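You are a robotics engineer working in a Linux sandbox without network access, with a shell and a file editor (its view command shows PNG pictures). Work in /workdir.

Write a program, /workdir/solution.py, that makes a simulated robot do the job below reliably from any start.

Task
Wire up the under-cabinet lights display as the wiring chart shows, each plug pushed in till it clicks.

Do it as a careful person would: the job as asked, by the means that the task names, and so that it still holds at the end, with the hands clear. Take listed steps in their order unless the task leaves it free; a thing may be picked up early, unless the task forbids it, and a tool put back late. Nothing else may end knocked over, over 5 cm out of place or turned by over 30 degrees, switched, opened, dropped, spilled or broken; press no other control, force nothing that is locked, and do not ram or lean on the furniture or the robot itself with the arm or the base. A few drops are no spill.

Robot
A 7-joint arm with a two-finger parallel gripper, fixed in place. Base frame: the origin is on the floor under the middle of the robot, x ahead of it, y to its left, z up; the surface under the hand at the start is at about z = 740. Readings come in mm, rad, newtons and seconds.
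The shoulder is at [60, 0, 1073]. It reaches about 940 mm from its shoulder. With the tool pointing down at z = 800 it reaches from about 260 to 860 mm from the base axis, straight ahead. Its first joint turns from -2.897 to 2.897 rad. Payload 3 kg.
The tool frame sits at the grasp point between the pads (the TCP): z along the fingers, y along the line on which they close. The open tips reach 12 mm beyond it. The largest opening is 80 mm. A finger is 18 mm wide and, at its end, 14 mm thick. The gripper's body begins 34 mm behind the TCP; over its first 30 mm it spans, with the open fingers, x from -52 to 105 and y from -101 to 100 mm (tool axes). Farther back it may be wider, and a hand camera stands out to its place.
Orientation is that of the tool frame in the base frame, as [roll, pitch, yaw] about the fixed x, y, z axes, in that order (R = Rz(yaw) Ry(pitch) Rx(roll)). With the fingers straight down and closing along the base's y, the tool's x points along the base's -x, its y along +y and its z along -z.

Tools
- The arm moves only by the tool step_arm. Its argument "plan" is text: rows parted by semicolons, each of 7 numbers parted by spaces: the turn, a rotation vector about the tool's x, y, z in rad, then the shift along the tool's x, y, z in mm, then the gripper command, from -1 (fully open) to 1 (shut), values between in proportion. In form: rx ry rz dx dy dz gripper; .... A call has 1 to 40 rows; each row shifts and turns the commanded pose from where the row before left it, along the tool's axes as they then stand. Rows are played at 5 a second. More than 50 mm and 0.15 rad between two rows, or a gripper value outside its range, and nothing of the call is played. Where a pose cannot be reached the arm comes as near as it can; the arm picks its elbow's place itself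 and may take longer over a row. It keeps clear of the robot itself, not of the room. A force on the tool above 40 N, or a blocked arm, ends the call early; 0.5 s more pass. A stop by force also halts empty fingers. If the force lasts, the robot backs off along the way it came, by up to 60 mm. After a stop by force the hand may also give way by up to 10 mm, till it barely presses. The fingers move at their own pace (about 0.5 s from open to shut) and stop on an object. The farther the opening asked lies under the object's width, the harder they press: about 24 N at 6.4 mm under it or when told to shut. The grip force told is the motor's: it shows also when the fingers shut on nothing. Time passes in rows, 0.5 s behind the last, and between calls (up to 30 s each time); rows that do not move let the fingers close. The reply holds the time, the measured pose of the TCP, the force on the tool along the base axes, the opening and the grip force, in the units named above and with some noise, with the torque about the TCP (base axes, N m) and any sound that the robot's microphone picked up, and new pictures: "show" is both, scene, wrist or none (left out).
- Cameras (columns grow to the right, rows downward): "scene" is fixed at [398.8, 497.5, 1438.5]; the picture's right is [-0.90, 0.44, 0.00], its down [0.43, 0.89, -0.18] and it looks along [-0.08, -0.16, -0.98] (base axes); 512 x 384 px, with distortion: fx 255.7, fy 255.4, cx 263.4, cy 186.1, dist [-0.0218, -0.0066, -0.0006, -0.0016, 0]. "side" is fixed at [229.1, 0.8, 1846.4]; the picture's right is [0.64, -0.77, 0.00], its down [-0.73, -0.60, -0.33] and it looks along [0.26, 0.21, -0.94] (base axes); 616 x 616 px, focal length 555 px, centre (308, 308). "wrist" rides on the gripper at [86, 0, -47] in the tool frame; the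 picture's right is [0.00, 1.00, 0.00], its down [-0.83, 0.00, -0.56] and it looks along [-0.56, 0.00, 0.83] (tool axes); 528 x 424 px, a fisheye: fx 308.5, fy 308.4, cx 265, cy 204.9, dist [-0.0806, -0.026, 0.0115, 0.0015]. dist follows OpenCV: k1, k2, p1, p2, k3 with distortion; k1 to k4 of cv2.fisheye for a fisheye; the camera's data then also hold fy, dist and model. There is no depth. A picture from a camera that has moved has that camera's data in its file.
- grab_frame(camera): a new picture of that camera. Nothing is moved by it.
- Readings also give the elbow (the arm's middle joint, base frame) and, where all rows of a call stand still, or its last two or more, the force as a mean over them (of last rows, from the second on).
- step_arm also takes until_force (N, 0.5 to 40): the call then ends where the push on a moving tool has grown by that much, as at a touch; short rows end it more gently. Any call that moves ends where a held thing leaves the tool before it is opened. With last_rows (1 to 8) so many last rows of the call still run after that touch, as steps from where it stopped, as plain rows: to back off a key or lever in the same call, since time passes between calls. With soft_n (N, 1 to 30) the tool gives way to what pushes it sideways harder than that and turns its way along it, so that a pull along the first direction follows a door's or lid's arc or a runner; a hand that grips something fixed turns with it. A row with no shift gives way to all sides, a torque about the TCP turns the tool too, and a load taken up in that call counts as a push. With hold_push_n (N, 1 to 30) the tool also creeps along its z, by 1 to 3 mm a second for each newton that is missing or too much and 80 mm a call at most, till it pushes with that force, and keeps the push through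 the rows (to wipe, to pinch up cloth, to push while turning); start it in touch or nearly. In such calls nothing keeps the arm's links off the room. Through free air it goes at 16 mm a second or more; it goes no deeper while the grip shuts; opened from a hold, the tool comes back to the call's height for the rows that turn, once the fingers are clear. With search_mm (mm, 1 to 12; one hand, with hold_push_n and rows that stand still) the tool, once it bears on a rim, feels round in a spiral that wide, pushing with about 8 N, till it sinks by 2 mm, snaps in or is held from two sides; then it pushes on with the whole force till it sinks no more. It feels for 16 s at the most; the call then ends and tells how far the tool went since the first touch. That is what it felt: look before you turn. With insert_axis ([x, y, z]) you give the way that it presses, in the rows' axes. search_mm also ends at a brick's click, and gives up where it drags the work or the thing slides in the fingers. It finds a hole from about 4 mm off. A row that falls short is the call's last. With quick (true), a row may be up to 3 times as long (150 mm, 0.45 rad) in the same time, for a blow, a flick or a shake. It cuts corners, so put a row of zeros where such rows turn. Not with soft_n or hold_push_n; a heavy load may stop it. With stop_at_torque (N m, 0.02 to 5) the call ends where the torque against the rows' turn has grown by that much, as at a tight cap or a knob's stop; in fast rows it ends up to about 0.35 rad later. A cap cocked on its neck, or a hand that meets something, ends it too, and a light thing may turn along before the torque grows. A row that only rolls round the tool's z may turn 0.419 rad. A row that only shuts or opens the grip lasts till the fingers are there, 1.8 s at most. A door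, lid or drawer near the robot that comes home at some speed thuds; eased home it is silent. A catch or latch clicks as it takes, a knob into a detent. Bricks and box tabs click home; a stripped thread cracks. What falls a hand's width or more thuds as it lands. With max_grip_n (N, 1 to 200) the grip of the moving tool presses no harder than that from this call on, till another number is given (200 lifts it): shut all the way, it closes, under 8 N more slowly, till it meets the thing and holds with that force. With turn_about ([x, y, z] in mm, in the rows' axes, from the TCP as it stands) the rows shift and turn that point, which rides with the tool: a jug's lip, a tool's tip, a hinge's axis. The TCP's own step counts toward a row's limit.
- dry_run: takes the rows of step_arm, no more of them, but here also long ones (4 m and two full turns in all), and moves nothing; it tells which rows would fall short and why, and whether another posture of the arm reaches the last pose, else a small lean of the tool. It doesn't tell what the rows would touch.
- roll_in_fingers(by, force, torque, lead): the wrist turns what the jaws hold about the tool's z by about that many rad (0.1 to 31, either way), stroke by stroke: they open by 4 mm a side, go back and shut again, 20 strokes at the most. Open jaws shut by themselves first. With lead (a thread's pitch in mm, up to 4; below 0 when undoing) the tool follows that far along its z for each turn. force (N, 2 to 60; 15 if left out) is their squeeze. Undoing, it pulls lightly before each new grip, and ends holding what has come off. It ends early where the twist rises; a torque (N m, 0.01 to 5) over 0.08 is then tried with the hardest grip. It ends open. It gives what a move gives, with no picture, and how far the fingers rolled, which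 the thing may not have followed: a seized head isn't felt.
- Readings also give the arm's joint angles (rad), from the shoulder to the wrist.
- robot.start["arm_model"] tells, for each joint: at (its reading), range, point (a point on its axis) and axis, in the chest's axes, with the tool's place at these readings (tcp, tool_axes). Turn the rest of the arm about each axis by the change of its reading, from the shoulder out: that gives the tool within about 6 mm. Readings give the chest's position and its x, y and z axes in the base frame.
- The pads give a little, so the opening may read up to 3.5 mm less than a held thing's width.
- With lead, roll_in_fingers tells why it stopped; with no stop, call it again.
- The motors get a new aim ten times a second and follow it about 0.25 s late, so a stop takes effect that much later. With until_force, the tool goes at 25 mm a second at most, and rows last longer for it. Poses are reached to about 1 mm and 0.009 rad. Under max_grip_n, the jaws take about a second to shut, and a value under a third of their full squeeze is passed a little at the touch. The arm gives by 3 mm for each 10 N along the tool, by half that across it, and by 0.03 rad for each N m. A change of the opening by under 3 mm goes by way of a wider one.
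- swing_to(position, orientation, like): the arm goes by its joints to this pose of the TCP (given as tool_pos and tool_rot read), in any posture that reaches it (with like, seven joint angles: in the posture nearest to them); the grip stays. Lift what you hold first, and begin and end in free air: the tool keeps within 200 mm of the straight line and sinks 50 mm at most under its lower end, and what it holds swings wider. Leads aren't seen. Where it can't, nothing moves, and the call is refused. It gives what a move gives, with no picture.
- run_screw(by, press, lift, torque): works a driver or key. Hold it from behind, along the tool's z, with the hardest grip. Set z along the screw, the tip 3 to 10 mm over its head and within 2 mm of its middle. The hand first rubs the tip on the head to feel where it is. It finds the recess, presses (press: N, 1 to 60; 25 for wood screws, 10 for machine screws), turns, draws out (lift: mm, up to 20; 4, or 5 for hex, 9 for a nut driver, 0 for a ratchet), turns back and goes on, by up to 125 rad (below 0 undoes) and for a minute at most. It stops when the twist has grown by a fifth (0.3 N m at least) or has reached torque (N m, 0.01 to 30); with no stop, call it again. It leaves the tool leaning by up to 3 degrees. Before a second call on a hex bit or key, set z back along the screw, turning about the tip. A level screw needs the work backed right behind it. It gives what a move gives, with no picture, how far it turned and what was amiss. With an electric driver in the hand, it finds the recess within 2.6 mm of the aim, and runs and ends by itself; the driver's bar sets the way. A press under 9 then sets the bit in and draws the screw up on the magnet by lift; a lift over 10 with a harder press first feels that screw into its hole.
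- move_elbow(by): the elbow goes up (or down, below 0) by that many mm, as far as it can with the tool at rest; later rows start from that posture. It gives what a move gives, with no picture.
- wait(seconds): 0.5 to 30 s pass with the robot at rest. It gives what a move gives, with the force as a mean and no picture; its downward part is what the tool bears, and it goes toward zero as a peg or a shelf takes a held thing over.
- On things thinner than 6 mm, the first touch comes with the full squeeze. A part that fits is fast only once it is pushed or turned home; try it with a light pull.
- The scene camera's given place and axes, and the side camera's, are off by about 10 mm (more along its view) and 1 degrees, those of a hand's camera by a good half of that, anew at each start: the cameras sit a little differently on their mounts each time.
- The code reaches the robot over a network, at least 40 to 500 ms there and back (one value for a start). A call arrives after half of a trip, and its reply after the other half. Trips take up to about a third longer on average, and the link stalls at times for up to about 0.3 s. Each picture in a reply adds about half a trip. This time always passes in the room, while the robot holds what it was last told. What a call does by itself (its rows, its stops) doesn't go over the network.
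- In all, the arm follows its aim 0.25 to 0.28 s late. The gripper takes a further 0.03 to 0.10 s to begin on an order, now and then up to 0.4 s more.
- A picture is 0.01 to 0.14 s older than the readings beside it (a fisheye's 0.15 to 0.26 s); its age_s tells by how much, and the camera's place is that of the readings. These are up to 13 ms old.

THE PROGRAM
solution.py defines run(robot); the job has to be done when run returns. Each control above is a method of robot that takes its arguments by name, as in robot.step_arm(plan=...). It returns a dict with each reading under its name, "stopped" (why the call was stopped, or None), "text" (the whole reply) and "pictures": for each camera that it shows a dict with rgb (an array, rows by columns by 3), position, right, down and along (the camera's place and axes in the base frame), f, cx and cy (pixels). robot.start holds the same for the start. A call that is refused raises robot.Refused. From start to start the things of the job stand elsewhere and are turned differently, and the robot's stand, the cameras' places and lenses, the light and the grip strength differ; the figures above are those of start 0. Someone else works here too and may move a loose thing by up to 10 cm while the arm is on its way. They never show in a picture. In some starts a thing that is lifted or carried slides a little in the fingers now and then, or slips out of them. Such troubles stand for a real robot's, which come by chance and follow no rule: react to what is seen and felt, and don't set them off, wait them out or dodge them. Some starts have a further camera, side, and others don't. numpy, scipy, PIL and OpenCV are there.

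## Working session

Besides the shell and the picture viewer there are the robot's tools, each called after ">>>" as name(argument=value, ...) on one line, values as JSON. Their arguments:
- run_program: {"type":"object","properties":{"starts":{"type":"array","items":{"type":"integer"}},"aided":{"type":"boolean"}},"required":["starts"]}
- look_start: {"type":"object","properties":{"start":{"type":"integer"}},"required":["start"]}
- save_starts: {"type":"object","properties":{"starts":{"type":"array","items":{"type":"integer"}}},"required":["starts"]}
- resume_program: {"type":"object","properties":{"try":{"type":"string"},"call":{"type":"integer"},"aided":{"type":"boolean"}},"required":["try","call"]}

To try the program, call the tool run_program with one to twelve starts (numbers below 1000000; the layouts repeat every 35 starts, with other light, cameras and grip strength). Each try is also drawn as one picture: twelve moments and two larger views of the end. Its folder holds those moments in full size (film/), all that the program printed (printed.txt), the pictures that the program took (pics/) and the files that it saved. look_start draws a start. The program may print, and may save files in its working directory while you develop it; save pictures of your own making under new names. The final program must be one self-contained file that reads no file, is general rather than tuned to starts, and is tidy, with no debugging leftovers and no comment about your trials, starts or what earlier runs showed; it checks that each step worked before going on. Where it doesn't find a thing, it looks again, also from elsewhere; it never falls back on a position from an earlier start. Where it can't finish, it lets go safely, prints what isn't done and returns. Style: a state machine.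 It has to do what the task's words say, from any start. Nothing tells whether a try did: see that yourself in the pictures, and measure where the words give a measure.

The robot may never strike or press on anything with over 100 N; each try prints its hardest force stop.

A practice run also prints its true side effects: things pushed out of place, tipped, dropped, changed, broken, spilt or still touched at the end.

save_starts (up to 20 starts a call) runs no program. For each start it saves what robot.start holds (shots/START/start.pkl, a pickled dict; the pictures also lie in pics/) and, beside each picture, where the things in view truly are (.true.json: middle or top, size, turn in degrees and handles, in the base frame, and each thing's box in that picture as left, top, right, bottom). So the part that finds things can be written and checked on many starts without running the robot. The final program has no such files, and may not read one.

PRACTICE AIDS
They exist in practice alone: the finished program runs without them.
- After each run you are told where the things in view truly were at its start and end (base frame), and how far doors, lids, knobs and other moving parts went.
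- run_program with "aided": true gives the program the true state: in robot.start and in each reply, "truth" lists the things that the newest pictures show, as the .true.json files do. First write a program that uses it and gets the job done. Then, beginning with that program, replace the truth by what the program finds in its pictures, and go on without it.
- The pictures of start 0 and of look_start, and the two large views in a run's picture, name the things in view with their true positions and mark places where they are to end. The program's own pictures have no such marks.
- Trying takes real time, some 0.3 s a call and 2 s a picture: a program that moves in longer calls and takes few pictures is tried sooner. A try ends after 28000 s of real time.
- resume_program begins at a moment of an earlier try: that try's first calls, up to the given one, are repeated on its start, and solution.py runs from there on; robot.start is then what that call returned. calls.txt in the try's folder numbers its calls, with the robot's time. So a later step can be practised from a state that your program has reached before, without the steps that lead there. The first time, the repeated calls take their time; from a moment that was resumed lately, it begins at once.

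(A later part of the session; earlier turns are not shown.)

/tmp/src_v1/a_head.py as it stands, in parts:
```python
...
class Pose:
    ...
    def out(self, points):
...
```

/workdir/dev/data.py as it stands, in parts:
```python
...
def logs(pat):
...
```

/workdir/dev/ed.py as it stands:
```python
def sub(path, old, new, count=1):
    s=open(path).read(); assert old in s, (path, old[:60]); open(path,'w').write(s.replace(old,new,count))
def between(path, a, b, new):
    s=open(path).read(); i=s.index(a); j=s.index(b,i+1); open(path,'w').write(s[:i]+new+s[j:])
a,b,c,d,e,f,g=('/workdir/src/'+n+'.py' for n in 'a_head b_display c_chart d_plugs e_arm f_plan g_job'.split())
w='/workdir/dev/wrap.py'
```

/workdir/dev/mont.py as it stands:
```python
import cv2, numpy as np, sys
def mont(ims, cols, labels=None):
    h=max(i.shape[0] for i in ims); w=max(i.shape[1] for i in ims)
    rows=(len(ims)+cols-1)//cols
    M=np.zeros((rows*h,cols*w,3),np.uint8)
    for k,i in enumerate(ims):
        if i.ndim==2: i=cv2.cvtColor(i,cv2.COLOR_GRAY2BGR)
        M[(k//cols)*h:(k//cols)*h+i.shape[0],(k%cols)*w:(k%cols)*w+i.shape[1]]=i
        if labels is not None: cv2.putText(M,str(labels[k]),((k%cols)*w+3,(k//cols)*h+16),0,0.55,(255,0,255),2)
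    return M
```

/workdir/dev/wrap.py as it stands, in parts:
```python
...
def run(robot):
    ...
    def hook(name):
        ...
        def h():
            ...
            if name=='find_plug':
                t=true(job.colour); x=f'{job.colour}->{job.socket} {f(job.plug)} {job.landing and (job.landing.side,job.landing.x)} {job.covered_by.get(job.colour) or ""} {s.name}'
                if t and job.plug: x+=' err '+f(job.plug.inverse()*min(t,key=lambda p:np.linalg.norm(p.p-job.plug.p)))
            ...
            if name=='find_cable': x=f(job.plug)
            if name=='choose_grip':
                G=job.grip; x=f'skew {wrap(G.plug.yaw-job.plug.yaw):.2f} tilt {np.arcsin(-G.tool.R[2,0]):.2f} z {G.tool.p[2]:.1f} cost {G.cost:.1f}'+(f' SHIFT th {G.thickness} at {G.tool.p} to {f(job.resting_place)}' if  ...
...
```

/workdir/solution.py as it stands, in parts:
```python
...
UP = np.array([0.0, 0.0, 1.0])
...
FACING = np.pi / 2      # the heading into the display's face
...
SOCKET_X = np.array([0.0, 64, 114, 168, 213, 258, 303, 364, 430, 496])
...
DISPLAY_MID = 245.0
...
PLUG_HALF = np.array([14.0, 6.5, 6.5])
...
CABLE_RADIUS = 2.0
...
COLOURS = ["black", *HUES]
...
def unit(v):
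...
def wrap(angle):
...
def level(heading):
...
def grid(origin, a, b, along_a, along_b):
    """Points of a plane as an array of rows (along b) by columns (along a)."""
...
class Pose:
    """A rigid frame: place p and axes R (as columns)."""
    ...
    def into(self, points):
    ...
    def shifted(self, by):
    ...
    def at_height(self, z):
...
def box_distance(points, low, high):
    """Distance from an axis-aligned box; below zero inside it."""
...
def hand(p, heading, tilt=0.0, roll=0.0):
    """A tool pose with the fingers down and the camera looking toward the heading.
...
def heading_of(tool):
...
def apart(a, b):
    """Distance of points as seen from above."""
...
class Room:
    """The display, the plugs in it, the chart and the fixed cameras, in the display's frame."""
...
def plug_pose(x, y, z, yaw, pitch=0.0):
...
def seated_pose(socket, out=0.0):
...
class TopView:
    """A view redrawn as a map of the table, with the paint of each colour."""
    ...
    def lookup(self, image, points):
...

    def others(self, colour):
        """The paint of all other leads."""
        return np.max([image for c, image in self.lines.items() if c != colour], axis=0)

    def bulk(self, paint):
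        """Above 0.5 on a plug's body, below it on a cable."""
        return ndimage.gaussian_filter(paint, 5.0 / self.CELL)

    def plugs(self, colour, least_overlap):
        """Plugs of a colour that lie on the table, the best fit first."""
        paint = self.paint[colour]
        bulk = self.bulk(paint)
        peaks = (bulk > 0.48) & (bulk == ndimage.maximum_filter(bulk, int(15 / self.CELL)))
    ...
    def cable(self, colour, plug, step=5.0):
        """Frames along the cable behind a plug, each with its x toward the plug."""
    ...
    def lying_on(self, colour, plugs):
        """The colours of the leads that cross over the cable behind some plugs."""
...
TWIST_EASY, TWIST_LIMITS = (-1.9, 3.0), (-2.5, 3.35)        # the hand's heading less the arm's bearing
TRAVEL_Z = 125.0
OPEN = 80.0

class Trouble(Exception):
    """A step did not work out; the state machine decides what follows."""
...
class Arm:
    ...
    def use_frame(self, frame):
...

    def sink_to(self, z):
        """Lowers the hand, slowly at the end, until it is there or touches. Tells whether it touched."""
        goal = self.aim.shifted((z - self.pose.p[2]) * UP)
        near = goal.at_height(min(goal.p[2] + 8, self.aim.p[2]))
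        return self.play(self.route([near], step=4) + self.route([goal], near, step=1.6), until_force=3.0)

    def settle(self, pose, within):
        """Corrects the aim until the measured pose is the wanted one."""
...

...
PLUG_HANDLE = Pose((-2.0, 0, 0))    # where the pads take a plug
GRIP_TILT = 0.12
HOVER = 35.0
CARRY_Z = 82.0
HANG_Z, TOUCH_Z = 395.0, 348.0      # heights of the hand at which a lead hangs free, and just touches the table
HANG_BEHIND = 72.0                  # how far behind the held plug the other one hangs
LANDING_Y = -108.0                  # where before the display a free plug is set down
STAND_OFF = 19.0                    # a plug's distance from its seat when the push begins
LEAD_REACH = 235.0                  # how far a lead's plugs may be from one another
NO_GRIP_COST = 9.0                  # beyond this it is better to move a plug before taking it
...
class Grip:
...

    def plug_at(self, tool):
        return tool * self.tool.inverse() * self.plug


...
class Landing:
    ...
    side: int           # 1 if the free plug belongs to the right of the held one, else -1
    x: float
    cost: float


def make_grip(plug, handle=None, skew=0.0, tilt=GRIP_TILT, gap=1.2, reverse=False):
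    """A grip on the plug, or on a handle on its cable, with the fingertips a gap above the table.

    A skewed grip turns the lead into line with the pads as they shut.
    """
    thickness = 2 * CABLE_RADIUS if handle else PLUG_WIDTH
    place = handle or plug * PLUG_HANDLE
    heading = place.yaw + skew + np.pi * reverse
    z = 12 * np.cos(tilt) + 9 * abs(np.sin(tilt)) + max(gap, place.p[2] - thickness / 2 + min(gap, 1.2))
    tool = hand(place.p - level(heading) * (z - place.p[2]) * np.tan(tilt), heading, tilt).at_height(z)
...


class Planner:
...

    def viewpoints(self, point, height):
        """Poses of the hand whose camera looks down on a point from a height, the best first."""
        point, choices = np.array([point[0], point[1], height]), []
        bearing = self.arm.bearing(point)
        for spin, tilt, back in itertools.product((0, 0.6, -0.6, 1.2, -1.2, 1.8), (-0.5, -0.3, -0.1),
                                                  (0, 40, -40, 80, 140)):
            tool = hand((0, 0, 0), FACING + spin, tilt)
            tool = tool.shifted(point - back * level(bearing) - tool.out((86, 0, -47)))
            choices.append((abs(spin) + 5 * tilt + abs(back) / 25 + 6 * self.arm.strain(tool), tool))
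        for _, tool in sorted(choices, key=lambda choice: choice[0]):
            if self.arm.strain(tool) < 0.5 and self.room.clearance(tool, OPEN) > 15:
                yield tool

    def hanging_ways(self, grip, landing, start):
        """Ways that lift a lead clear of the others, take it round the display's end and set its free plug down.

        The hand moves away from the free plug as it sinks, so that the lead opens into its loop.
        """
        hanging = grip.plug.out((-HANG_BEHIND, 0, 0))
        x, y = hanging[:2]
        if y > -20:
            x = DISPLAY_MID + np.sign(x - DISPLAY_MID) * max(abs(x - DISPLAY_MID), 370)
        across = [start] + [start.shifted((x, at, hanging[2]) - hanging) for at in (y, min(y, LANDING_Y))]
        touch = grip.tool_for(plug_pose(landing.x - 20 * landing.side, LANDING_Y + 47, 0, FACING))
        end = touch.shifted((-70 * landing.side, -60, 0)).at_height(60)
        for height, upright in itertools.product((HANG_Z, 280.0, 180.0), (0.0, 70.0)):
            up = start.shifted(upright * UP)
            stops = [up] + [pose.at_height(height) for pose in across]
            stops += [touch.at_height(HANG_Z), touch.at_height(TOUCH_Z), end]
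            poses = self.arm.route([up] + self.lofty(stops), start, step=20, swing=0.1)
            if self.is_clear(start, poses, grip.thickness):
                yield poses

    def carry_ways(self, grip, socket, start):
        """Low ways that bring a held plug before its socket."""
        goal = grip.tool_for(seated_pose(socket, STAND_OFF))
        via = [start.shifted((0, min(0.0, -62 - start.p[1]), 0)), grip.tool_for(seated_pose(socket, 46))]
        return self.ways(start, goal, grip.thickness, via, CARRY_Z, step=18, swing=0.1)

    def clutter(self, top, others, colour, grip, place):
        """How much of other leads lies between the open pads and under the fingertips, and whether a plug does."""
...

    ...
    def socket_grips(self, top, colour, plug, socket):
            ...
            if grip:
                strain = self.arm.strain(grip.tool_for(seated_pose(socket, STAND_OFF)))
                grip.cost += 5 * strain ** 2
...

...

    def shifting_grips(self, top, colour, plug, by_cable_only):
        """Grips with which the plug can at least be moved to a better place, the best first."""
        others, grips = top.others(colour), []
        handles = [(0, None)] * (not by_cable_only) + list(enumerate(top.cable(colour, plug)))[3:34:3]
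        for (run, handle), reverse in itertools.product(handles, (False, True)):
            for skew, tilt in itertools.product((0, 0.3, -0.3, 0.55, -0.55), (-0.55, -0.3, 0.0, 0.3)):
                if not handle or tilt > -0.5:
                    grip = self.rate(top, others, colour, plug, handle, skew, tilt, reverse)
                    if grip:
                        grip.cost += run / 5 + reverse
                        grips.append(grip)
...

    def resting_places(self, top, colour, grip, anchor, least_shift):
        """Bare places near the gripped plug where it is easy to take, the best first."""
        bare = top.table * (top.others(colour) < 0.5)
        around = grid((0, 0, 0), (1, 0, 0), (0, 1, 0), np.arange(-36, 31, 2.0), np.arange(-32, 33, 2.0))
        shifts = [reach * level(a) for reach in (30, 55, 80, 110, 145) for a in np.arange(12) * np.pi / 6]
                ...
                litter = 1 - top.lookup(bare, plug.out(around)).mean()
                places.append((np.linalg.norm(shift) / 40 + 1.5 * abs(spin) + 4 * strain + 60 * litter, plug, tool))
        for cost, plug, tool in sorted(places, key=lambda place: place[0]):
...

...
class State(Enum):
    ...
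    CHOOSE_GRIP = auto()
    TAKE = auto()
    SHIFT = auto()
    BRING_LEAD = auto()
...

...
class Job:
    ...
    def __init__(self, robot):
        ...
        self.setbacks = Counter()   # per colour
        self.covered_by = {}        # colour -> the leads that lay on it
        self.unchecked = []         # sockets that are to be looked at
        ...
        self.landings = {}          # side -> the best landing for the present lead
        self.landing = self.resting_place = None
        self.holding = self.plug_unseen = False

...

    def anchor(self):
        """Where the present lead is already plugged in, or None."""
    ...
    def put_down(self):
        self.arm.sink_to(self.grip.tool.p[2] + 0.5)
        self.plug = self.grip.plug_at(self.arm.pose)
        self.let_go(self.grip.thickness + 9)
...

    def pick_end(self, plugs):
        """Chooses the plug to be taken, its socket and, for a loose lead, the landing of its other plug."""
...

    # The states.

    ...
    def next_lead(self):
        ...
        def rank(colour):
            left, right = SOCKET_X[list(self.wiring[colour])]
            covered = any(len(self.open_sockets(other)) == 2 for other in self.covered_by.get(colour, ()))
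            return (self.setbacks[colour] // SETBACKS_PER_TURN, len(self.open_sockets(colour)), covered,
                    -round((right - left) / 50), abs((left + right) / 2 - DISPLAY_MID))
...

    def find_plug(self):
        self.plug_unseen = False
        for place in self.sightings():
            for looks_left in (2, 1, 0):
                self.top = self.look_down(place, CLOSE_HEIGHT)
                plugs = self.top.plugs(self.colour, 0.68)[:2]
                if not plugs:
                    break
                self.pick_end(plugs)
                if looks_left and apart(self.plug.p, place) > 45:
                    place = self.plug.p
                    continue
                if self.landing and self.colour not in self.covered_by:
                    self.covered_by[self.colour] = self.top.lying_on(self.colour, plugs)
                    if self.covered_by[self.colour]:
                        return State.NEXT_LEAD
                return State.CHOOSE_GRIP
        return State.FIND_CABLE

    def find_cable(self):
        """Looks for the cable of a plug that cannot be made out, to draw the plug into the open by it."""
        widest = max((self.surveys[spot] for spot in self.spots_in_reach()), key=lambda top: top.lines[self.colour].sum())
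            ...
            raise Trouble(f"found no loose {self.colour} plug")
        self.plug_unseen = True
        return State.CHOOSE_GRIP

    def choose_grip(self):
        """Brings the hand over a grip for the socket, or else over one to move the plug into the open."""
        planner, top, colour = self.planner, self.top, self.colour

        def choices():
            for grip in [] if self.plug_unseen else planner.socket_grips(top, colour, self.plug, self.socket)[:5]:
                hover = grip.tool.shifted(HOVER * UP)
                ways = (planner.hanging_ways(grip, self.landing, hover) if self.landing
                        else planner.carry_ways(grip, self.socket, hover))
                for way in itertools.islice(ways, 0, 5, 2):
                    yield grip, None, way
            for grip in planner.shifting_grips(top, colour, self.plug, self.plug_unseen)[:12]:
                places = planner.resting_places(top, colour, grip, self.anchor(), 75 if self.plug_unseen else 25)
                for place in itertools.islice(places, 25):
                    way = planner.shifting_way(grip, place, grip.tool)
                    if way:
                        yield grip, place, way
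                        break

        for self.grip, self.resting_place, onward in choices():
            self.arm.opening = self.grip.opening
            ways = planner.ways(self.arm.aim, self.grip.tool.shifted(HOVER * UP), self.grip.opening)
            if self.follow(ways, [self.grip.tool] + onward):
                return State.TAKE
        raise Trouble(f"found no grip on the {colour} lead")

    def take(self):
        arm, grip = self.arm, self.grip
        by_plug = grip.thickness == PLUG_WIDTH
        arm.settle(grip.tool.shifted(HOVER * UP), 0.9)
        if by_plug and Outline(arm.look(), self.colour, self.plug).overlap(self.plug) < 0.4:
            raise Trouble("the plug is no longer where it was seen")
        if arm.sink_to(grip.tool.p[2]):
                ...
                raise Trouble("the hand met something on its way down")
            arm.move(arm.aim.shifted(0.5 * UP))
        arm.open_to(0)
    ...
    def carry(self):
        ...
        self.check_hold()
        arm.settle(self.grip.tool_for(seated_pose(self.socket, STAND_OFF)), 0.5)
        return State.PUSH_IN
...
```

View /workdir/v/a.png

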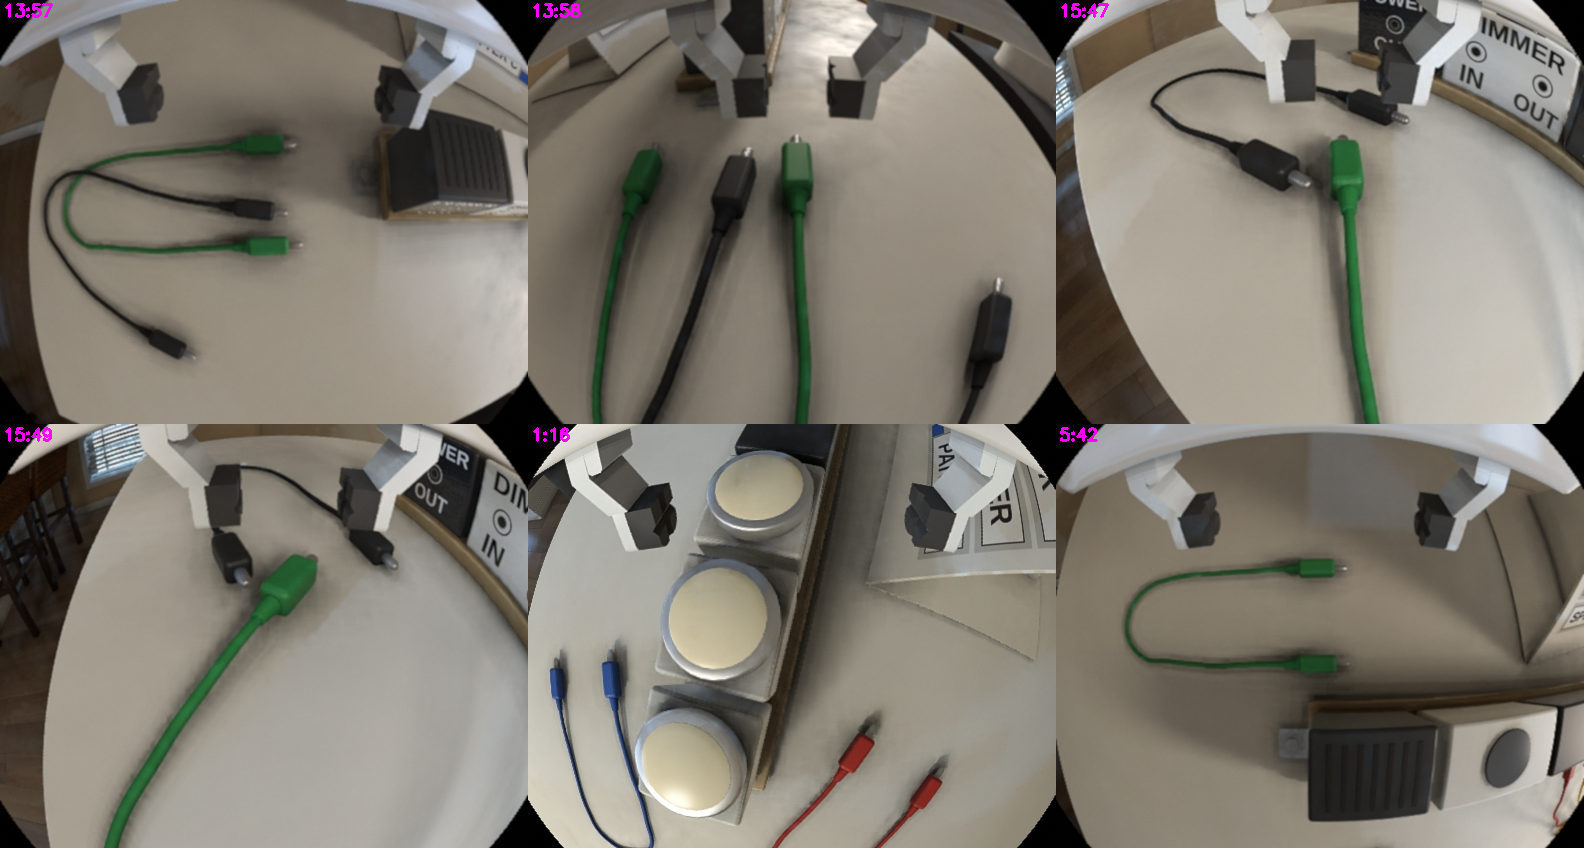

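```bash
cd /workdir && cat > dev/land.py <<'E'
import sys,re,glob
from collections import defaultdict
R=defaultdict(list); S=[]; IH=[]
for f in sorted(glob.glob(f'/workdir/runs/{sys.argv[1]}_*/out.txt')):
    st=f.split('start')[1].split('/')[0]; L=None; ih=None; se=None
    for l in open(f):
        m=re.search(r'find_plug \[.*?\] (\w+)->(\d) \(.*?\) \((-?1), np.float64\((.*?)\)\)',l)
        if m: L=m.groups()
        elif 'find_plug' in l: L=None
        m=re.search(r'carry .*inhand \((\S+) (\S+) (\S+)\|(\S+) (\S+)\)',l)
        if m: ih=[float(x) for x in m.groups()]; se=None
        if '~~ search' in l: se=l.strip()
        if ' push_in [' in l:
            if se: S.append((st,ih,se))
            else: IH.append(ih)
            if L:
                P=[[float(x) for x in p] for p in re.findall(r'\((\S+) (\S+) (\S+)\|(\S+) (\S+)\)',l)]
                P=[p for p in P if p[2]<40]
                if P: p=P[0]; R[L[:3]].append(f'{st}:{float(L[3]):.0f}>({p[0]:.0f},{p[1]:.0f}|{p[3]:.0f})'+('!z%d'%p[2] if abs(p[2]-6)>1.5 else ''))
for k in sorted(R): print(k,*R[k])
if len(sys.argv)>2:
    import numpy as np
    for s in S: print(*s)
    print(np.mean(IH,0),np.std(IH,0),len(IH))
E
python3 dev/land.py 013 s; grep look_at runs/013_start15/out.txt runs/013_start13/out.txt; grep -h "{'" runs/013_*/out.txt | cut -c1-120
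```

```text
('black', '1', '-1') 1:-31>(-41,-122|133) 13:-91>(-81,-142|146) 15:-31>(-40,-112|128) 19:-31>(-38,-114|130) 26:-31>(-38,-103|125) 27:-31>(-42,-116|130) 4:-31>(-29,-94|119) 5:-51>(-44,-137|142) 7:-51>(-65,-145|149) 8:-91>(-78,-124|141)
('blue', '6', '1') 1:398>(426,-129|40) 13:478>(468,-140|30) 15:478>(484,-145|25) 19:478>(462,-132|34) 26:478>(465,-124|35) 27:478>(491,-147|23) 4:478>(483,-150|23) 5:478>(444,-114|42) 7:478>(488,-133|30) 8:478>(471,-137|30)
('green', '2', '-1') 5:-101>(-94,-129|155)
('green', '2', '1') 1:209>(210,-94|60) 7:209>(224,-125|44)
('green', '3', '-1') 13:-47>(-39,-150|160) 15:73>(55,-120|134) 19:53>(49,-129|139) 26:73>(47,-146|148) 27:73>(59,-122|134) 4:53>(74,-101|124) 8:-47>(-28,-142|157)
('red', '4', '1') 15:308>(315,-108|54) 27:308>(291,-52|69) 4:348>(329,-114|50) 5:408>(381,-126|34)
('red', '8', '-1') 13:335>(341,-90|118) 19:335>(360,-62|100) 26:335>(307,-140|144) 7:335>(295,-184|164) 8:335>(325,-114|132)
('yellow', '5', '1') 13:493>(479,-115|31)
('yellow', '7', '-1') 1:249>(223,-102|127) 15:169>(176,-117|147) 19:149>(153,-147|162) 26:149>(171,-122|150) 27:229>(233,-108|131) 4:149>(169,-117|145) 7:149>(161,-133|157)
('yellow', '7', '1') 5:599>(582,-109|26) 8:599>(584,-110|14)
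1 [3.7, 0.6, 0.2, 0.0, 1.0] ~~ search 5 [5.2, 4.4, 0.6] snap
15 [0.2, 0.2, 0.4, -0.0, -0.0] ~~ search 5 [6.8, -0.2, 0.5] snap
15 [0.3, 0.5, -0.1, 0.0, 0.0] ~~ search 5 [6.8, 0.1, 0.8] snap
15 [0.9, 0.4, -0.0, -0.0, 0.0] ~~ search 5 [6.9, -0.3, 0.7] snap
15 [-0.2, 0.5, -0.5, 0.0, 0.0] ~~ search 5 [1.5, -0.2, 0.2] snap
15 [1.4, 0.0, 0.2, 0.0, 0.0] ~~ search 5 [6.3, -0.4, 0.6] snap
15 [-0.8, -0.0, 0.3, -0.0, 0.0] ~~ search 5 [6.9, -0.2, 0.5] snap
19 [1.4, 0.0, -0.5, 0.0, 0.0] ~~ search 5 [5.9, 0.0, 1.0] snap
26 [-1.1, -0.2, -0.2, 1.0, 1.0] ~~ search 5 [4.4, 4.7, 1.0] snap
26 [-0.5, 0.2, -0.3, -0.0, 0.0] ~~ search 5 [5.0, 4.7, 0.5] snap
26 [0.7, 0.6, -0.2, 1.0, -1.0] ~~ search 5 [4.7, 5.0, 0.7] snap
26 [0.6, 0.2, -0.4, -1.0, -0.0] ~~ search 5 [5.3, 4.5, 0.7] snap
27 [-0.3, -0.4, -0.3, -0.0, -0.0] ~~ search 5 [4.1, 3.6, 0.8] snap
27 [0.0, 0.2, 0.5, -0.0, 1.0] ~~ search 5 [1.4, 1.7, 0.5] snap
27 [-0.1, -0.2, 0.5, -1.0, 1.0] ~~ search 5 [4.8, 4.5, 1.0] snap
4 [1.4, 0.4, -0.2, 1.0, 1.0] ~~ search 5 [5.4, -0.3, 0.7] snap
4 [-0.0, 0.6, -0.1, -1.0, -0.0] ~~ search 5 [6.0, -0.7, 0.4] snap
5 [0.6, -0.1, -0.5, -0.0, 0.0] ~~ search 5 [7.7, 0.1, 1.2] snap
5 [1.3, -0.1, 0.2, -0.0, 0.0] ~~ search 5 [6.3, 0.0, 0.8] snap
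5 [0.7, -0.4, 0.1, 0.0, -0.0] ~~ search 5 [6.8, 0.1, 0.6] snap
5 [-1.1, 0.4, 0.5, -0.0, 0.0] ~~ search 5 [7.2, 0.4, 1.2] snap
5 [-0.7, -0.2, 0.1, 0.0, 0.0] ~~ search 5 [6.1, 0.0, 0.7] snap
5 [1.0, 0.2, -0.0, 0.0, -1.0] ~~ search 5 [6.8, -0.5, 0.9] snap
7 [-0.5, -0.1, -0.0, 0.0, 0.0] ~~ search 5 [6.4, -0.1, 0.6] snap
7 [0.7, -0.5, -0.4, -1.0, -1.0] ~~ search 5 [6.8, 0.0, 0.7] snap
7 [0.6, 0.3, 0.4, 0.0, 0.0] ~~ search 5 [6.8, 0.1, 0.5] snap
7 [0.5, 0.3, -0.0, 0.0, -0.0] ~~ search 5 [6.6, -0.1, 0.6] snap
7 [-2.8, -0.3, 0.5, 0.0, 1.0] ~~ search 5 [6.5, -0.3, 0.7] snap
8 [0.7, -0.1, 0.4, -0.0, -0.0] ~~ search 5 [6.7, 0.0, 0.6] snap
8 [1.0, -0.6, 0.1, 0.0, -0.0] ~~ search 5 [5.8, -0.4, 1.1] snap
8 [4.4, -0.0, -0.2, 0.0, 0.0] ~~ search 5 [6.9, -0.3, 0.7] snap
[ 0.63880597 -0.01791045  0.10298507  0.07462687  0.7761194 ] [1.67572263 0.33941362 0.44586664 0.52726931 1.07649092] 67
runs/013_start15/out.txt:39 v14 look_at_sockets [3s] [(4, 1, 308, 0.9), (8, -1, 335, 0.9)]
runs/013_start15/out.txt:130 v22 look_at_sockets [3s] [(6, 1, 478, 2.2), (6, -1, 108, 9.7)]
runs/013_start15/out.txt:219 v30 look_at_sockets [4s] [(7, 1, 599, 6.6), (7, -1, 169, 3.2)]
runs/013_start15/out.txt:316 v39 look_at_sockets [4s] [(2, 1, 209, 4.4), (3, -1, 73, 7.2)]
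runs/013_start15/out.txt:482 v54 look_at_sockets [5s] [(0, 1, 175, 8.1), (1, -1, -31, 0.9)]
runs/013_start13/out.txt:50 v14 look_at_sockets [2s] [(4, 1, 368, 1.6), (8, -1, 335, 1.1)]
runs/013_start13/out.txt:161 v23 look_at_sockets [3s] [(6, 1, 478, 2.2), (9, -1, 401, 14.1)]
runs/013_start13/out.txt:270 v32 look_at_sockets [2s] [(5, 1, 493, 6.0), (7, -1, 149, 11.2)]
runs/013_start13/out.txt:429 v42 look_at_sockets [2s] [(3, 1, 403, 11.8), (3, -1, -47, 3.8)]
runs/013_start13/out.txt:457 v46 look_at_sockets [2s] [(0, 1, 95, 9.9), (1, -1, -91, 1.7)]
runs/013_start13/out.txt:549 v54 look_at_sockets [2s] [(3, 1, 403, 13.1), (3, -1, -47, 3.8)]
runs/013_start13/out.txt:767 v68 look_at_sockets [2s] [(0, 1, 175, 11.4), (1, -1, -91, 1.7)]
452 v45 find_plug [2s] green->3 (-122.7 -22.2 6.4|2 0) (-1, np.float64(-47.0)) {'black'} NEXT_LEAD err (0.3 -0.3 -0.8|1 
574 v57 find_plug [3s] green->3 (-122.8 -22.5 6.4|2 0) (-1, np.float64(-47.0)) {'black'} CHOOSE_GRIP err (0.4 -0.0 -0.8|
601 v59 find_plug [1s] green->3 (-122.6 -22.5 6.4|2 0) (-1, np.float64(-47.0)) {'black'} CHOOSE_GRIP err (0.2 -0.1 -0.8|
628 v60 find_plug [1s] green->3 (-108.4 -41.5 6.3|6 0) (-1, np.float64(-47.0)) {'black'} CHOOSE_GRIP err (0.1 0.0 -0.8|0
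683 v63 find_plug [0s] green->2 (-39.9 -150.2 6.3|160 -0) None {'black'} CHOOSE_GRIP err (-0.7 -0.0 -0.7|-0 0)
720 v65 find_plug [0s] green->2 (-50.2 -119.2 6.3|166 0) None {'black'} CHOOSE_GRIP err (0.2 -0.7 -0.8|-0 -0)
```

```bash
cd /workdir && PYTHONPATH=dev python3 - <<'E'
from ed import *
# gentler last part of the way down
between(e,'    def sink_to(','    def settle(','''    def sink_to(self, z):
        """Lowers the hand, slowly at the end, until it is there or touches. Tells whether it touched."""
        return any(self.feel((z + above - self.pose.p[2]) * UP, 3.0, step)
                   for above, step in ((4.0, 4.0), (0.6, 1.2), (0.0, 0.8)) if self.pose.p[2] > z + above + 0.4)

''')
# obstacles
between(d,'    def others(self','    def bulk(self','''    def others(self, colour):
        """The paint of all other leads."""
        return np.max([image for c, image in self.lines.items() if c != colour], axis=0)

    def from_plugs(self, but):
        """A map of the distance from the bodies of all plugs but one."""
        bodies = np.any([ndimage.binary_opening(image > 0.5, np.ones((6, 6))) for image in self.lines.values()], 0)
        bodies &= box_distance(but.into(self.points), (-24, -9, -9), (17, 9, 9)) > 2
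        bodies[0, 0] = True
        return ndimage.distance_transform_edt(~bodies) * self.CELL

''')
sub(f,'LANDING_Y = -108.0 ','LANDING_Y = -117.0 ')
sub(f,'GRIP_TILT = 0.12\n','GRIP_TILT = 0.12\nPLUG_GAP, CABLE_GAP = 2.6, 0.9      # how far above the table the fingertips stop\nHAND_CAMERA = np.array([86.0, 0, -47])\n')
sub(f,'tilt=GRIP_TILT, gap=1.2,','tilt=GRIP_TILT, gap=PLUG_GAP,')
sub(f,'+ max(gap, place.p[2] - thickness / 2 + min(gap, 1.2))','+ gap')
sub(f,'''    x: float
    cost: float
''','''    x: float
    among: set          # the colours of the leads that lie there
    cost: float


@dataclass
class End:
    """A plug on the table, with its socket and, if its lead is still loose, the landing of the other plug."""
    plug: Pose
    socket: int
    landing: Landing = None
''')
between(f,'    def viewpoints(','    def carry_ways(','''    def viewpoints(self, point, height):
        """Poses of the hand whose camera looks down from a height on a point and its surroundings, the best first."""
        point, choices = np.array([point[0], point[1], 0.0]), []
        bearing = self.arm.bearing(point)
        around = point + np.vstack([level(np.arange(12) * np.pi / 6) * share * height for share in (0.15, 0.3, 0.5)])
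        for heading, tilt, back in itertools.product([bearing, *(FACING + np.array([0, 0.6, -0.6, 1.2, -1.2]))],
                                                     (-0.5, -0.3, -0.1, 0.1), (0, 40, -40, 80, 140)):
            tool = hand((0, 0, 0), heading, tilt)
            tool = tool.shifted(point + height * UP - back * level(bearing) - tool.out(HAND_CAMERA))
            x, y, z = unit(tool.into(around) - HAND_CAMERA).T
            missed = np.mean((x > 0.03) | (x < -0.82) | (abs(y) > 0.68))
            cost = abs(wrap(heading - FACING)) + 3 * tilt + abs(back) / 40 + 6 * self.arm.strain(tool) + 12 * missed
            choices.append((cost, tool))
        for _, tool in sorted(choices, key=lambda choice: choice[0]):
            if self.arm.strain(tool) < 0.5 and self.room.clearance(tool, OPEN) > 15:
                yield tool

    def hanging_ways(self, grip, landing, start):
        """Ways that lift a lead clear of the others, take it round the display's end and set its free plug down.

        The hand moves away from the free plug as it sinks, so that the lead opens into its loop.
        """
        hanging = grip.plug.out((-HANG_BEHIND, 0, 0))
        x, y = hanging[:2]
        if y > -20:
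            x = DISPLAY_MID + np.sign(x - DISPLAY_MID) * max(abs(x - DISPLAY_MID), 370)
        twist = self.arm.twist(start)
        turned = start.turned(np.clip(twist, *TWIST_ALOFT) - twist, hanging)
        across = [turned.shifted((x, at, hanging[2]) - hanging) for at in (y, min(y, LANDING_Y))]
        touch = grip.tool_for(plug_pose(landing.x - 20 * landing.side, LANDING_Y + 64, 0, FACING))
        end = touch.shifted((-75 * landing.side, -60, 0)).at_height(60)
        down = self.lofty([touch.at_height(HANG_Z), touch.at_height(TOUCH_Z), end])
        for height, upright in itertools.product((HANG_Z, 280.0, 180.0), (0.0, 70.0)):
            up = start.shifted(upright * UP)
            stops = [up, turned.at_height(min(height, up.p[2] + 130))]
            stops += [pose.at_height(height) for pose in [turned] + across] + [touch.at_height(HANG_Z)]
            poses = self.arm.route([up] + self.lofty(stops) + down[:1] * 6 + down, start, step=20, swing=0.1)
            if self.is_clear(start, poses, grip.thickness):
                yield poses

''')
sub(e,'TRAVEL_Z = 125.0\n','TWIST_ALOFT = (-1.3, 2.6)\nTRAVEL_Z = 125.0\n')
between(f,'    def clutter(','    def shifting_grips(','''    def grips(self, top, colour, plug, options):
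        """Those of the grips with the given (handle, skew, tilt, reverse) that can be made, each with its cost."""
        others, from_plugs = top.others(colour), top.from_plugs(plug)
        for handle, skew, tilt, reverse in options:
            grip = make_grip(plug, handle, skew, tilt, CABLE_GAP if handle else PLUG_GAP, reverse)
            place, heading, half = handle or plug * PLUG_HANDLE, heading_of(grip.tool), grip.opening / 2
            across = np.arange(-half - 15.5, half + 15.6)
            under = grid(place.p, level(heading), level(heading + np.pi / 2), np.arange(-11, 11.1), across)
            aside = abs(place.into(under)[..., 1]) > grip.thickness / 2 + 4
            cables = np.maximum(top.lookup(others, under), top.lookup(top.lines[colour], under) * aside) > 0.55
            next_plug = top.lookup(from_plugs, under).min()
            strain = max(self.arm.strain(grip.tool), self.arm.strain(grip.tool.shifted(HOVER * UP)))
            if strain > 1 or next_plug < 1 or (handle and cables.sum() > 12):
                continue
            if cables.sum() > 12:
                grip = make_grip(plug, handle, skew, tilt, 2 * CABLE_RADIUS + 1, reverse)
                grip.cost = 2.0 + cables[abs(across) < half].sum() / 8
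            for bump in self.bumps:
                if apart(bump.p, grip.tool.p) < 10:
                    grip.cost += 4 + 8 * (abs(np.sin(heading_of(bump) - heading)) < 0.3)
            clearance = min(self.room.clearance(grip.tool.shifted(z * UP), grip.opening) for z in (0, HOVER))
            grip.cost += (7 * skew ** 2 + 4 * abs(tilt - GRIP_TILT) + 5 * strain ** 2 + reverse
                          + max(0.0, 9 - clearance) / 3 + max(0.0, 10 - next_plug) / 2.5)
            if clearance > 2.5:
                yield grip

    def socket_grips(self, top, colour, plug, socket):
        """Grips with which the plug can go into its socket, the best first."""
        options = itertools.product([None], (0, 0.2, -0.2, 0.37, -0.37, 0.55, -0.55), (0.04, GRIP_TILT, 0.22, 0.33), [False])
        grips = []
        for grip in self.grips(top, colour, plug, options):
            strain = self.arm.strain(grip.tool_for(seated_pose(socket, STAND_OFF)))
            grip.cost += 5 * strain ** 2
            fits = self.room.clearance(grip.tool_for(seated_pose(socket)), PLUG_WIDTH) > -1
            if fits and strain < 1 and grip.cost < NO_GRIP_COST:
                grips.append(grip)
        return sorted(grips, key=lambda grip: grip.cost)

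    def landing(self, top, colour, sockets, side):
        """The best place, on one side of a socket, where the free plug will lie in the open and be easy to take."""
        landings = []
        for (socket, other), reach in itertools.product((sockets, sockets[::-1]), np.arange(95, 236, 20.0)):
            x = SOCKET_X[socket] + side * reach
            swept = grid((x, LANDING_Y, 0), (side, 0, 0), (0, 1, 0), np.arange(-50, 46, 1.5), np.arange(-45, 41, 1.5))
            litter = {c: np.mean(top.lookup(top.lines[c], swept) > 0.5) for c in COLOURS}
            crossed = max(0.0, side * (SOCKET_X[socket] - SOCKET_X[other]))
            cost = 250 * sum(litter.values()) + (reach / 140) ** 2 + crossed / 25
            landings.append(Landing(socket, side, x, {c for c in COLOURS if litter[c] > 0.005}, cost))
        landings = sorted(landings, key=lambda landing: landing.cost)[:8]
        for landing in landings:
            yaw = FACING - 0.22 * side - (landing.x - SOCKET_X[landing.socket]) / 235
            for y in (LANDING_Y - 14, LANDING_Y + 10):
                plug = plug_pose(landing.x, y, PLUG_HALF[2], yaw)
                grips = self.socket_grips(top, colour, plug, sum(sockets) - landing.socket)
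                landing.cost += (grips[0].cost if grips else NO_GRIP_COST) / 2
        return min(landings, key=lambda landing: landing.cost)

''')
between(f,'    def shifting_grips(','    def resting_places(','''    def shifting_grips(self, top, colour, plug, by_cable_only):
        """Grips with which the plug can at least be moved to a better place, the best first."""
        handles = [None] * (not by_cable_only) + top.cable(colour, plug)[3:40:3]
        options = itertools.product(handles, (0, 0.3, -0.3, 0.55, -0.55), (-0.55, -0.3, 0.0, 0.3), (False, True))
        grips = list(self.grips(top, colour, plug, options))
        for grip in grips:
            grip.cost += apart(grip.tool.p, plug.p) / 25
        return sorted(grips, key=lambda grip: grip.cost)

''')
sub(f,"bare = top.table * (top.others(colour) < 0.5)\n","bare = top.table * (top.others(colour) < 0.5) * (top.from_plugs(grip.plug) > 6)\n")
sub(f,'+ 4 * strain + 60 * litter','+ 8 * strain + 60 * litter')
sub(f,'goal = grip.tool_for(seated_pose(socket, STAND_OFF))\n','goal = grip.tool_before(socket)\n')
sub(f,'strain = self.arm.strain(grip.tool_for(seated_pose(socket, STAND_OFF)))','strain = self.arm.strain(grip.tool_before(socket))')
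sub(f,'''    def plug_at(self''','''    def tool_before(self, socket):
        return self.tool_for(seated_pose(socket, STAND_OFF)).shifted(SAG * UP)

    def plug_at(self''')
sub(f,'LEAD_REACH = ','SAG = 0.5                           # by how much the tip dips as the push begins\nLEAD_REACH = ')
sub(g,'arm.settle(self.grip.tool_for(seated_pose(self.socket, STAND_OFF)), 0.5)','arm.settle(self.grip.tool_before(self.socket), 0.5)')

sub(g,'    TAKE = auto()\n','    CHOOSE_SHIFT = auto()\n    TAKE = auto()\n')
sub(g,'        self.landing = self.resting_place = None\n','        self.ends = []              # the plugs that could be taken next, the best first\n        self.landing = self.resting_place = None\n')
between(g,'    def pick_end(','    # The states.','''    def rank_ends(self, plugs):
        sockets = self.open_sockets(self.colour)
        if len(sockets) == 1:
            return [End(plugs[0], sockets[0])]
        partners = plugs[::-1] if len(plugs) == 2 else self.top.cable(self.colour, plugs[0])[-1:]
        landings = [self.landings[1 if plug.into(partner.p)[1] < 0 else -1] for plug, partner in zip(plugs, partners)]

        def cost(end):
            grips = self.planner.socket_grips(self.top, self.colour, end.plug, end.socket)
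            return end.landing.cost + (0.6 * grips[0].cost if grips else 0.8 * NO_GRIP_COST)

        return sorted((End(plug, landing.socket, landing) for plug, landing in zip(plugs, landings)), key=cost)

    def approach(self, grip, onward):
        """Brings the hand over a grip, if the grip and the way on from it are in reach."""
        self.grip, self.arm.opening = grip, grip.opening
        ways = self.planner.ways(self.arm.aim, grip.tool.shifted(HOVER * UP), grip.opening)
        return self.follow(ways, [grip.tool] + onward, tries=2)

''')
between(g,'    def find_plug(self','    def find_cable(self','''    def find_plug(self):
        self.plug_unseen = False
        for place in self.sightings():
            for looks_left in (2, 1, 0):
                self.top = self.look_down(place, CLOSE_HEIGHT)
                plugs = self.top.plugs(self.colour, 0.68)[:2]
                if not plugs:
                    break
                self.ends = self.rank_ends(plugs)
                self.plug, landing = self.ends[0].plug, self.ends[0].landing
                if looks_left and apart(self.plug.p, place) > 45:
                    place = self.plug.p
                    continue
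                if landing and self.colour not in self.held_up_by:
                    self.held_up_by[self.colour] = self.top.lying_on(self.colour, plugs) | landing.among
                    if self.is_held_up(self.colour):
                        return State.NEXT_LEAD
                return State.CHOOSE_GRIP
        return State.FIND_CABLE

''')
sub(g,"self.covered_by = {}        # colour -> the leads that lay on it","self.held_up_by = {}        # colour -> the leads that lay on it or on its landing")
sub(g,'''            covered = any(len(self.open_sockets(other)) == 2 for other in self.covered_by.get(colour, ()))
''','')
sub(g,'len(self.open_sockets(colour)), covered,','len(self.open_sockets(colour)), self.is_held_up(colour),')
sub(g,'''    def anchor(self):''','''    def is_held_up(self, colour):
        return any(len(self.open_sockets(other)) == 2 for other in self.held_up_by.get(colour, ()))

    def anchor(self):''')
sub(g,'''        self.plug_unseen = True
        return State.CHOOSE_GRIP''','''        self.ends, self.plug_unseen = [End(self.plug, self.open_sockets(self.colour)[0])], True
        return State.CHOOSE_SHIFT''')
between(g,'    def choose_grip(self','    def take(self','''    def choose_grip(self):
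        """Brings the hand over a plug, in a grip that suits its socket."""
        planner, self.resting_place = self.planner, None
        for end in self.ends:
            if end.landing and end.landing.cost > self.ends[0].landing.cost + 5:
                break
            self.plug, self.socket, self.landing = end.plug, end.socket, end.landing
            for grip in planner.socket_grips(self.top, self.colour, end.plug, end.socket)[:5]:
                hover = grip.tool.shifted(HOVER * UP)
                ways = (planner.hanging_ways(grip, end.landing, hover) if end.landing
                        else planner.carry_ways(grip, end.socket, hover))
                if any(self.approach(grip, way) for way in itertools.islice(ways, 0, 5, 2)):
                    return State.TAKE
        return State.CHOOSE_SHIFT

    def choose_shift(self):
        """Brings the hand over a grip with which a plug can be moved to where it is easier to take."""
        planner = self.planner
        for end in self.ends:
            self.plug = end.plug
            top = self.look_down(end.plug.out((-70, 0, 0)), SURVEY_HEIGHT - 25)
            for grip in planner.shifting_grips(top, self.colour, end.plug, self.plug_unseen)[:12]:
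                places = planner.resting_places(top, self.colour, grip, self.anchor(), 75 if self.plug_unseen else 25)
                for self.resting_place in itertools.islice(places, 25):
                    way = planner.shifting_way(grip, self.resting_place, grip.tool)
                    if way:
                        if self.approach(grip, way):
                            return State.TAKE
                        break
        raise Trouble(f"found no grip on the {self.colour} lead")

''')
sub(g,'arm.move(arm.aim.shifted(0.5 * UP))','arm.move(arm.aim.shifted((2.0 if by_plug else 1.2) * UP))')
sub(g,'''        self.arm.sink_to(self.grip.tool.p[2] + 0.5)
''','''        if self.arm.sink_to(self.grip.tool.p[2] + 2):
            self.arm.move(self.arm.aim.shifted(2 * UP))
''')
sub(w,"if name=='choose_grip':","if name in('choose_grip','choose_shift') and s is State.TAKE:")
sub(w,"job.covered_by","job.held_up_by")
E
cat src/*.py dev/wrap.py > solution.py
cat > /tmp/c.py <<'E'
import sys; sys.path.insert(0,'/workdir/dev')
from data import *
for run,i,c in (('013_start13',57,'green'),('013_start1',16,'red'),('013_start5',42,'green'),('013_start13',57,'black')):
    L=next(logs(run)); room=Room([np.array([0,0,2000.])]); room.chart=Pose(*L['chart'])
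    class R: start=L['calls'][0][3]
    arm=Arm(R); arm.use_frame(L['Dp']); pl=Planner(arm,room)
    room.filled=L['filled'][i]
    v=L['V'][i][2]; top=TopView(v,room); P=top.plugs(c,0.68)[:2]
    for p in P:
        t=time.time(); print(run,p.p,[round(g.cost,1) for g in pl.socket_grips(top,c,p,2)[:4]],[(g.tool.p.round(),round(g.cost,1)) for g in pl.shifting_grips(top,c,p,False)[:2]],time.time()-t)
        T=next(pl.viewpoints(p.out((-70,0,0)),245)); print('  vp',T.out(HAND_CAMERA),np.degrees(heading_of(T)),np.arcsin(-T.R[2,0]))
    G=make_grip(P[0]); t=time.time(); W=list(pl.hanging_ways(G,Landing(0,1,95,set(),0),G.tool.shifted(HOVER*UP))); print(len(W),time.time()-t)
    t=time.time(); print(pl.landing(top,c,(2,3),-1),time.time()-t)
E
python3 /tmp/c.py | sed 's/np.float64//g'
```

```text
013_start13 [-122.78  -22.54    6.36] [] [(array([-167.,  -24.,   13.]), (2.9)), (array([-171.,  -26.,   15.]), (3.3))] 0.5112457275390625
  vp [-192.74  -24.84  245.  ] 90.0 -0.5
013_start13 [-126.01   49.46    6.31] [(0.6), (0.7), (0.9), (1.0)] [(array([-128.,   49.,   15.]), (0.9)), (array([-131.,   49.,   17.]), (1.3))] 0.6618969440460205
  vp [-195.89   45.36  245.  ] 90.0 -0.5
6 0.19477033615112305
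Landing(socket=3, side=-1, x=(-47.0), among=set(), cost=(5.011596327015024)) 0.9140458106994629
013_start1 [513.68 186.28   6.36] [] [] 0.10791420936584473
  vp [534.6   93.46 245.  ] 158.7549354156988 -0.5
013_start1 [488.63 119.21   6.32] [] [(array([571.,  85.,  13.]), (6.1)), (array([571.,  85.,  13.]), (7.1))] 0.45585179328918457
  vp [553.81  93.69 245.  ] 158.7549354156988 -0.5
6 0.19805598258972168
Landing(socket=3, side=-1, x=(73.0), among=set(), cost=(9.46045918367347)) 0.568425178527832
013_start5 [-30.73  90.15   6.39] [] [(array([-75.,  89.,  13.]), (2.6)), (array([-79.,  89.,  15.]), (3.0))] 1.4133830070495605
  vp [-100.73   89.44  245.  ] 90.0 -0.5
013_start5 [-31.81 162.29   6.32] [(1.2), (1.3), (2.5), (2.5)] [(array([-34., 162.,  15.]), (1.5)), (array([-37., 162.,  17.]), (1.9))] 1.2420668601989746
  vp [-101.79  160.8   245.  ] 90.0 -0.5
6 0.2590346336364746
Landing(socket=3, side=-1, x=(-47.0), among=set(), cost=(2.9006209052711673)) 1.420457363128662
013_start13 [-196.68  -96.5     6.44] [(1.4), (1.8), (2.4), (2.7)] [(array([-199.,  -96.,   15.]), (1.6)), (array([-196.,  -97.,   17.]), (1.8))] 0.48186635971069336
  vp [-260.79  -68.39  245.  ] 90.0 -0.5
013_start13 [-134.29    2.8     6.37] [] [(array([-178.,    9.,   13.]), (3.2)), (array([-174.,    8.,   15.]), (3.3))] 0.42539405822753906
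  vp [-203.74   11.51  245.  ] 90.0 -0.5
6 0.23232150077819824
Landing(socket=3, side=-1, x=(-47.0), among=set(), cost=(5.011596327015024)) 0.8938100337982178
```

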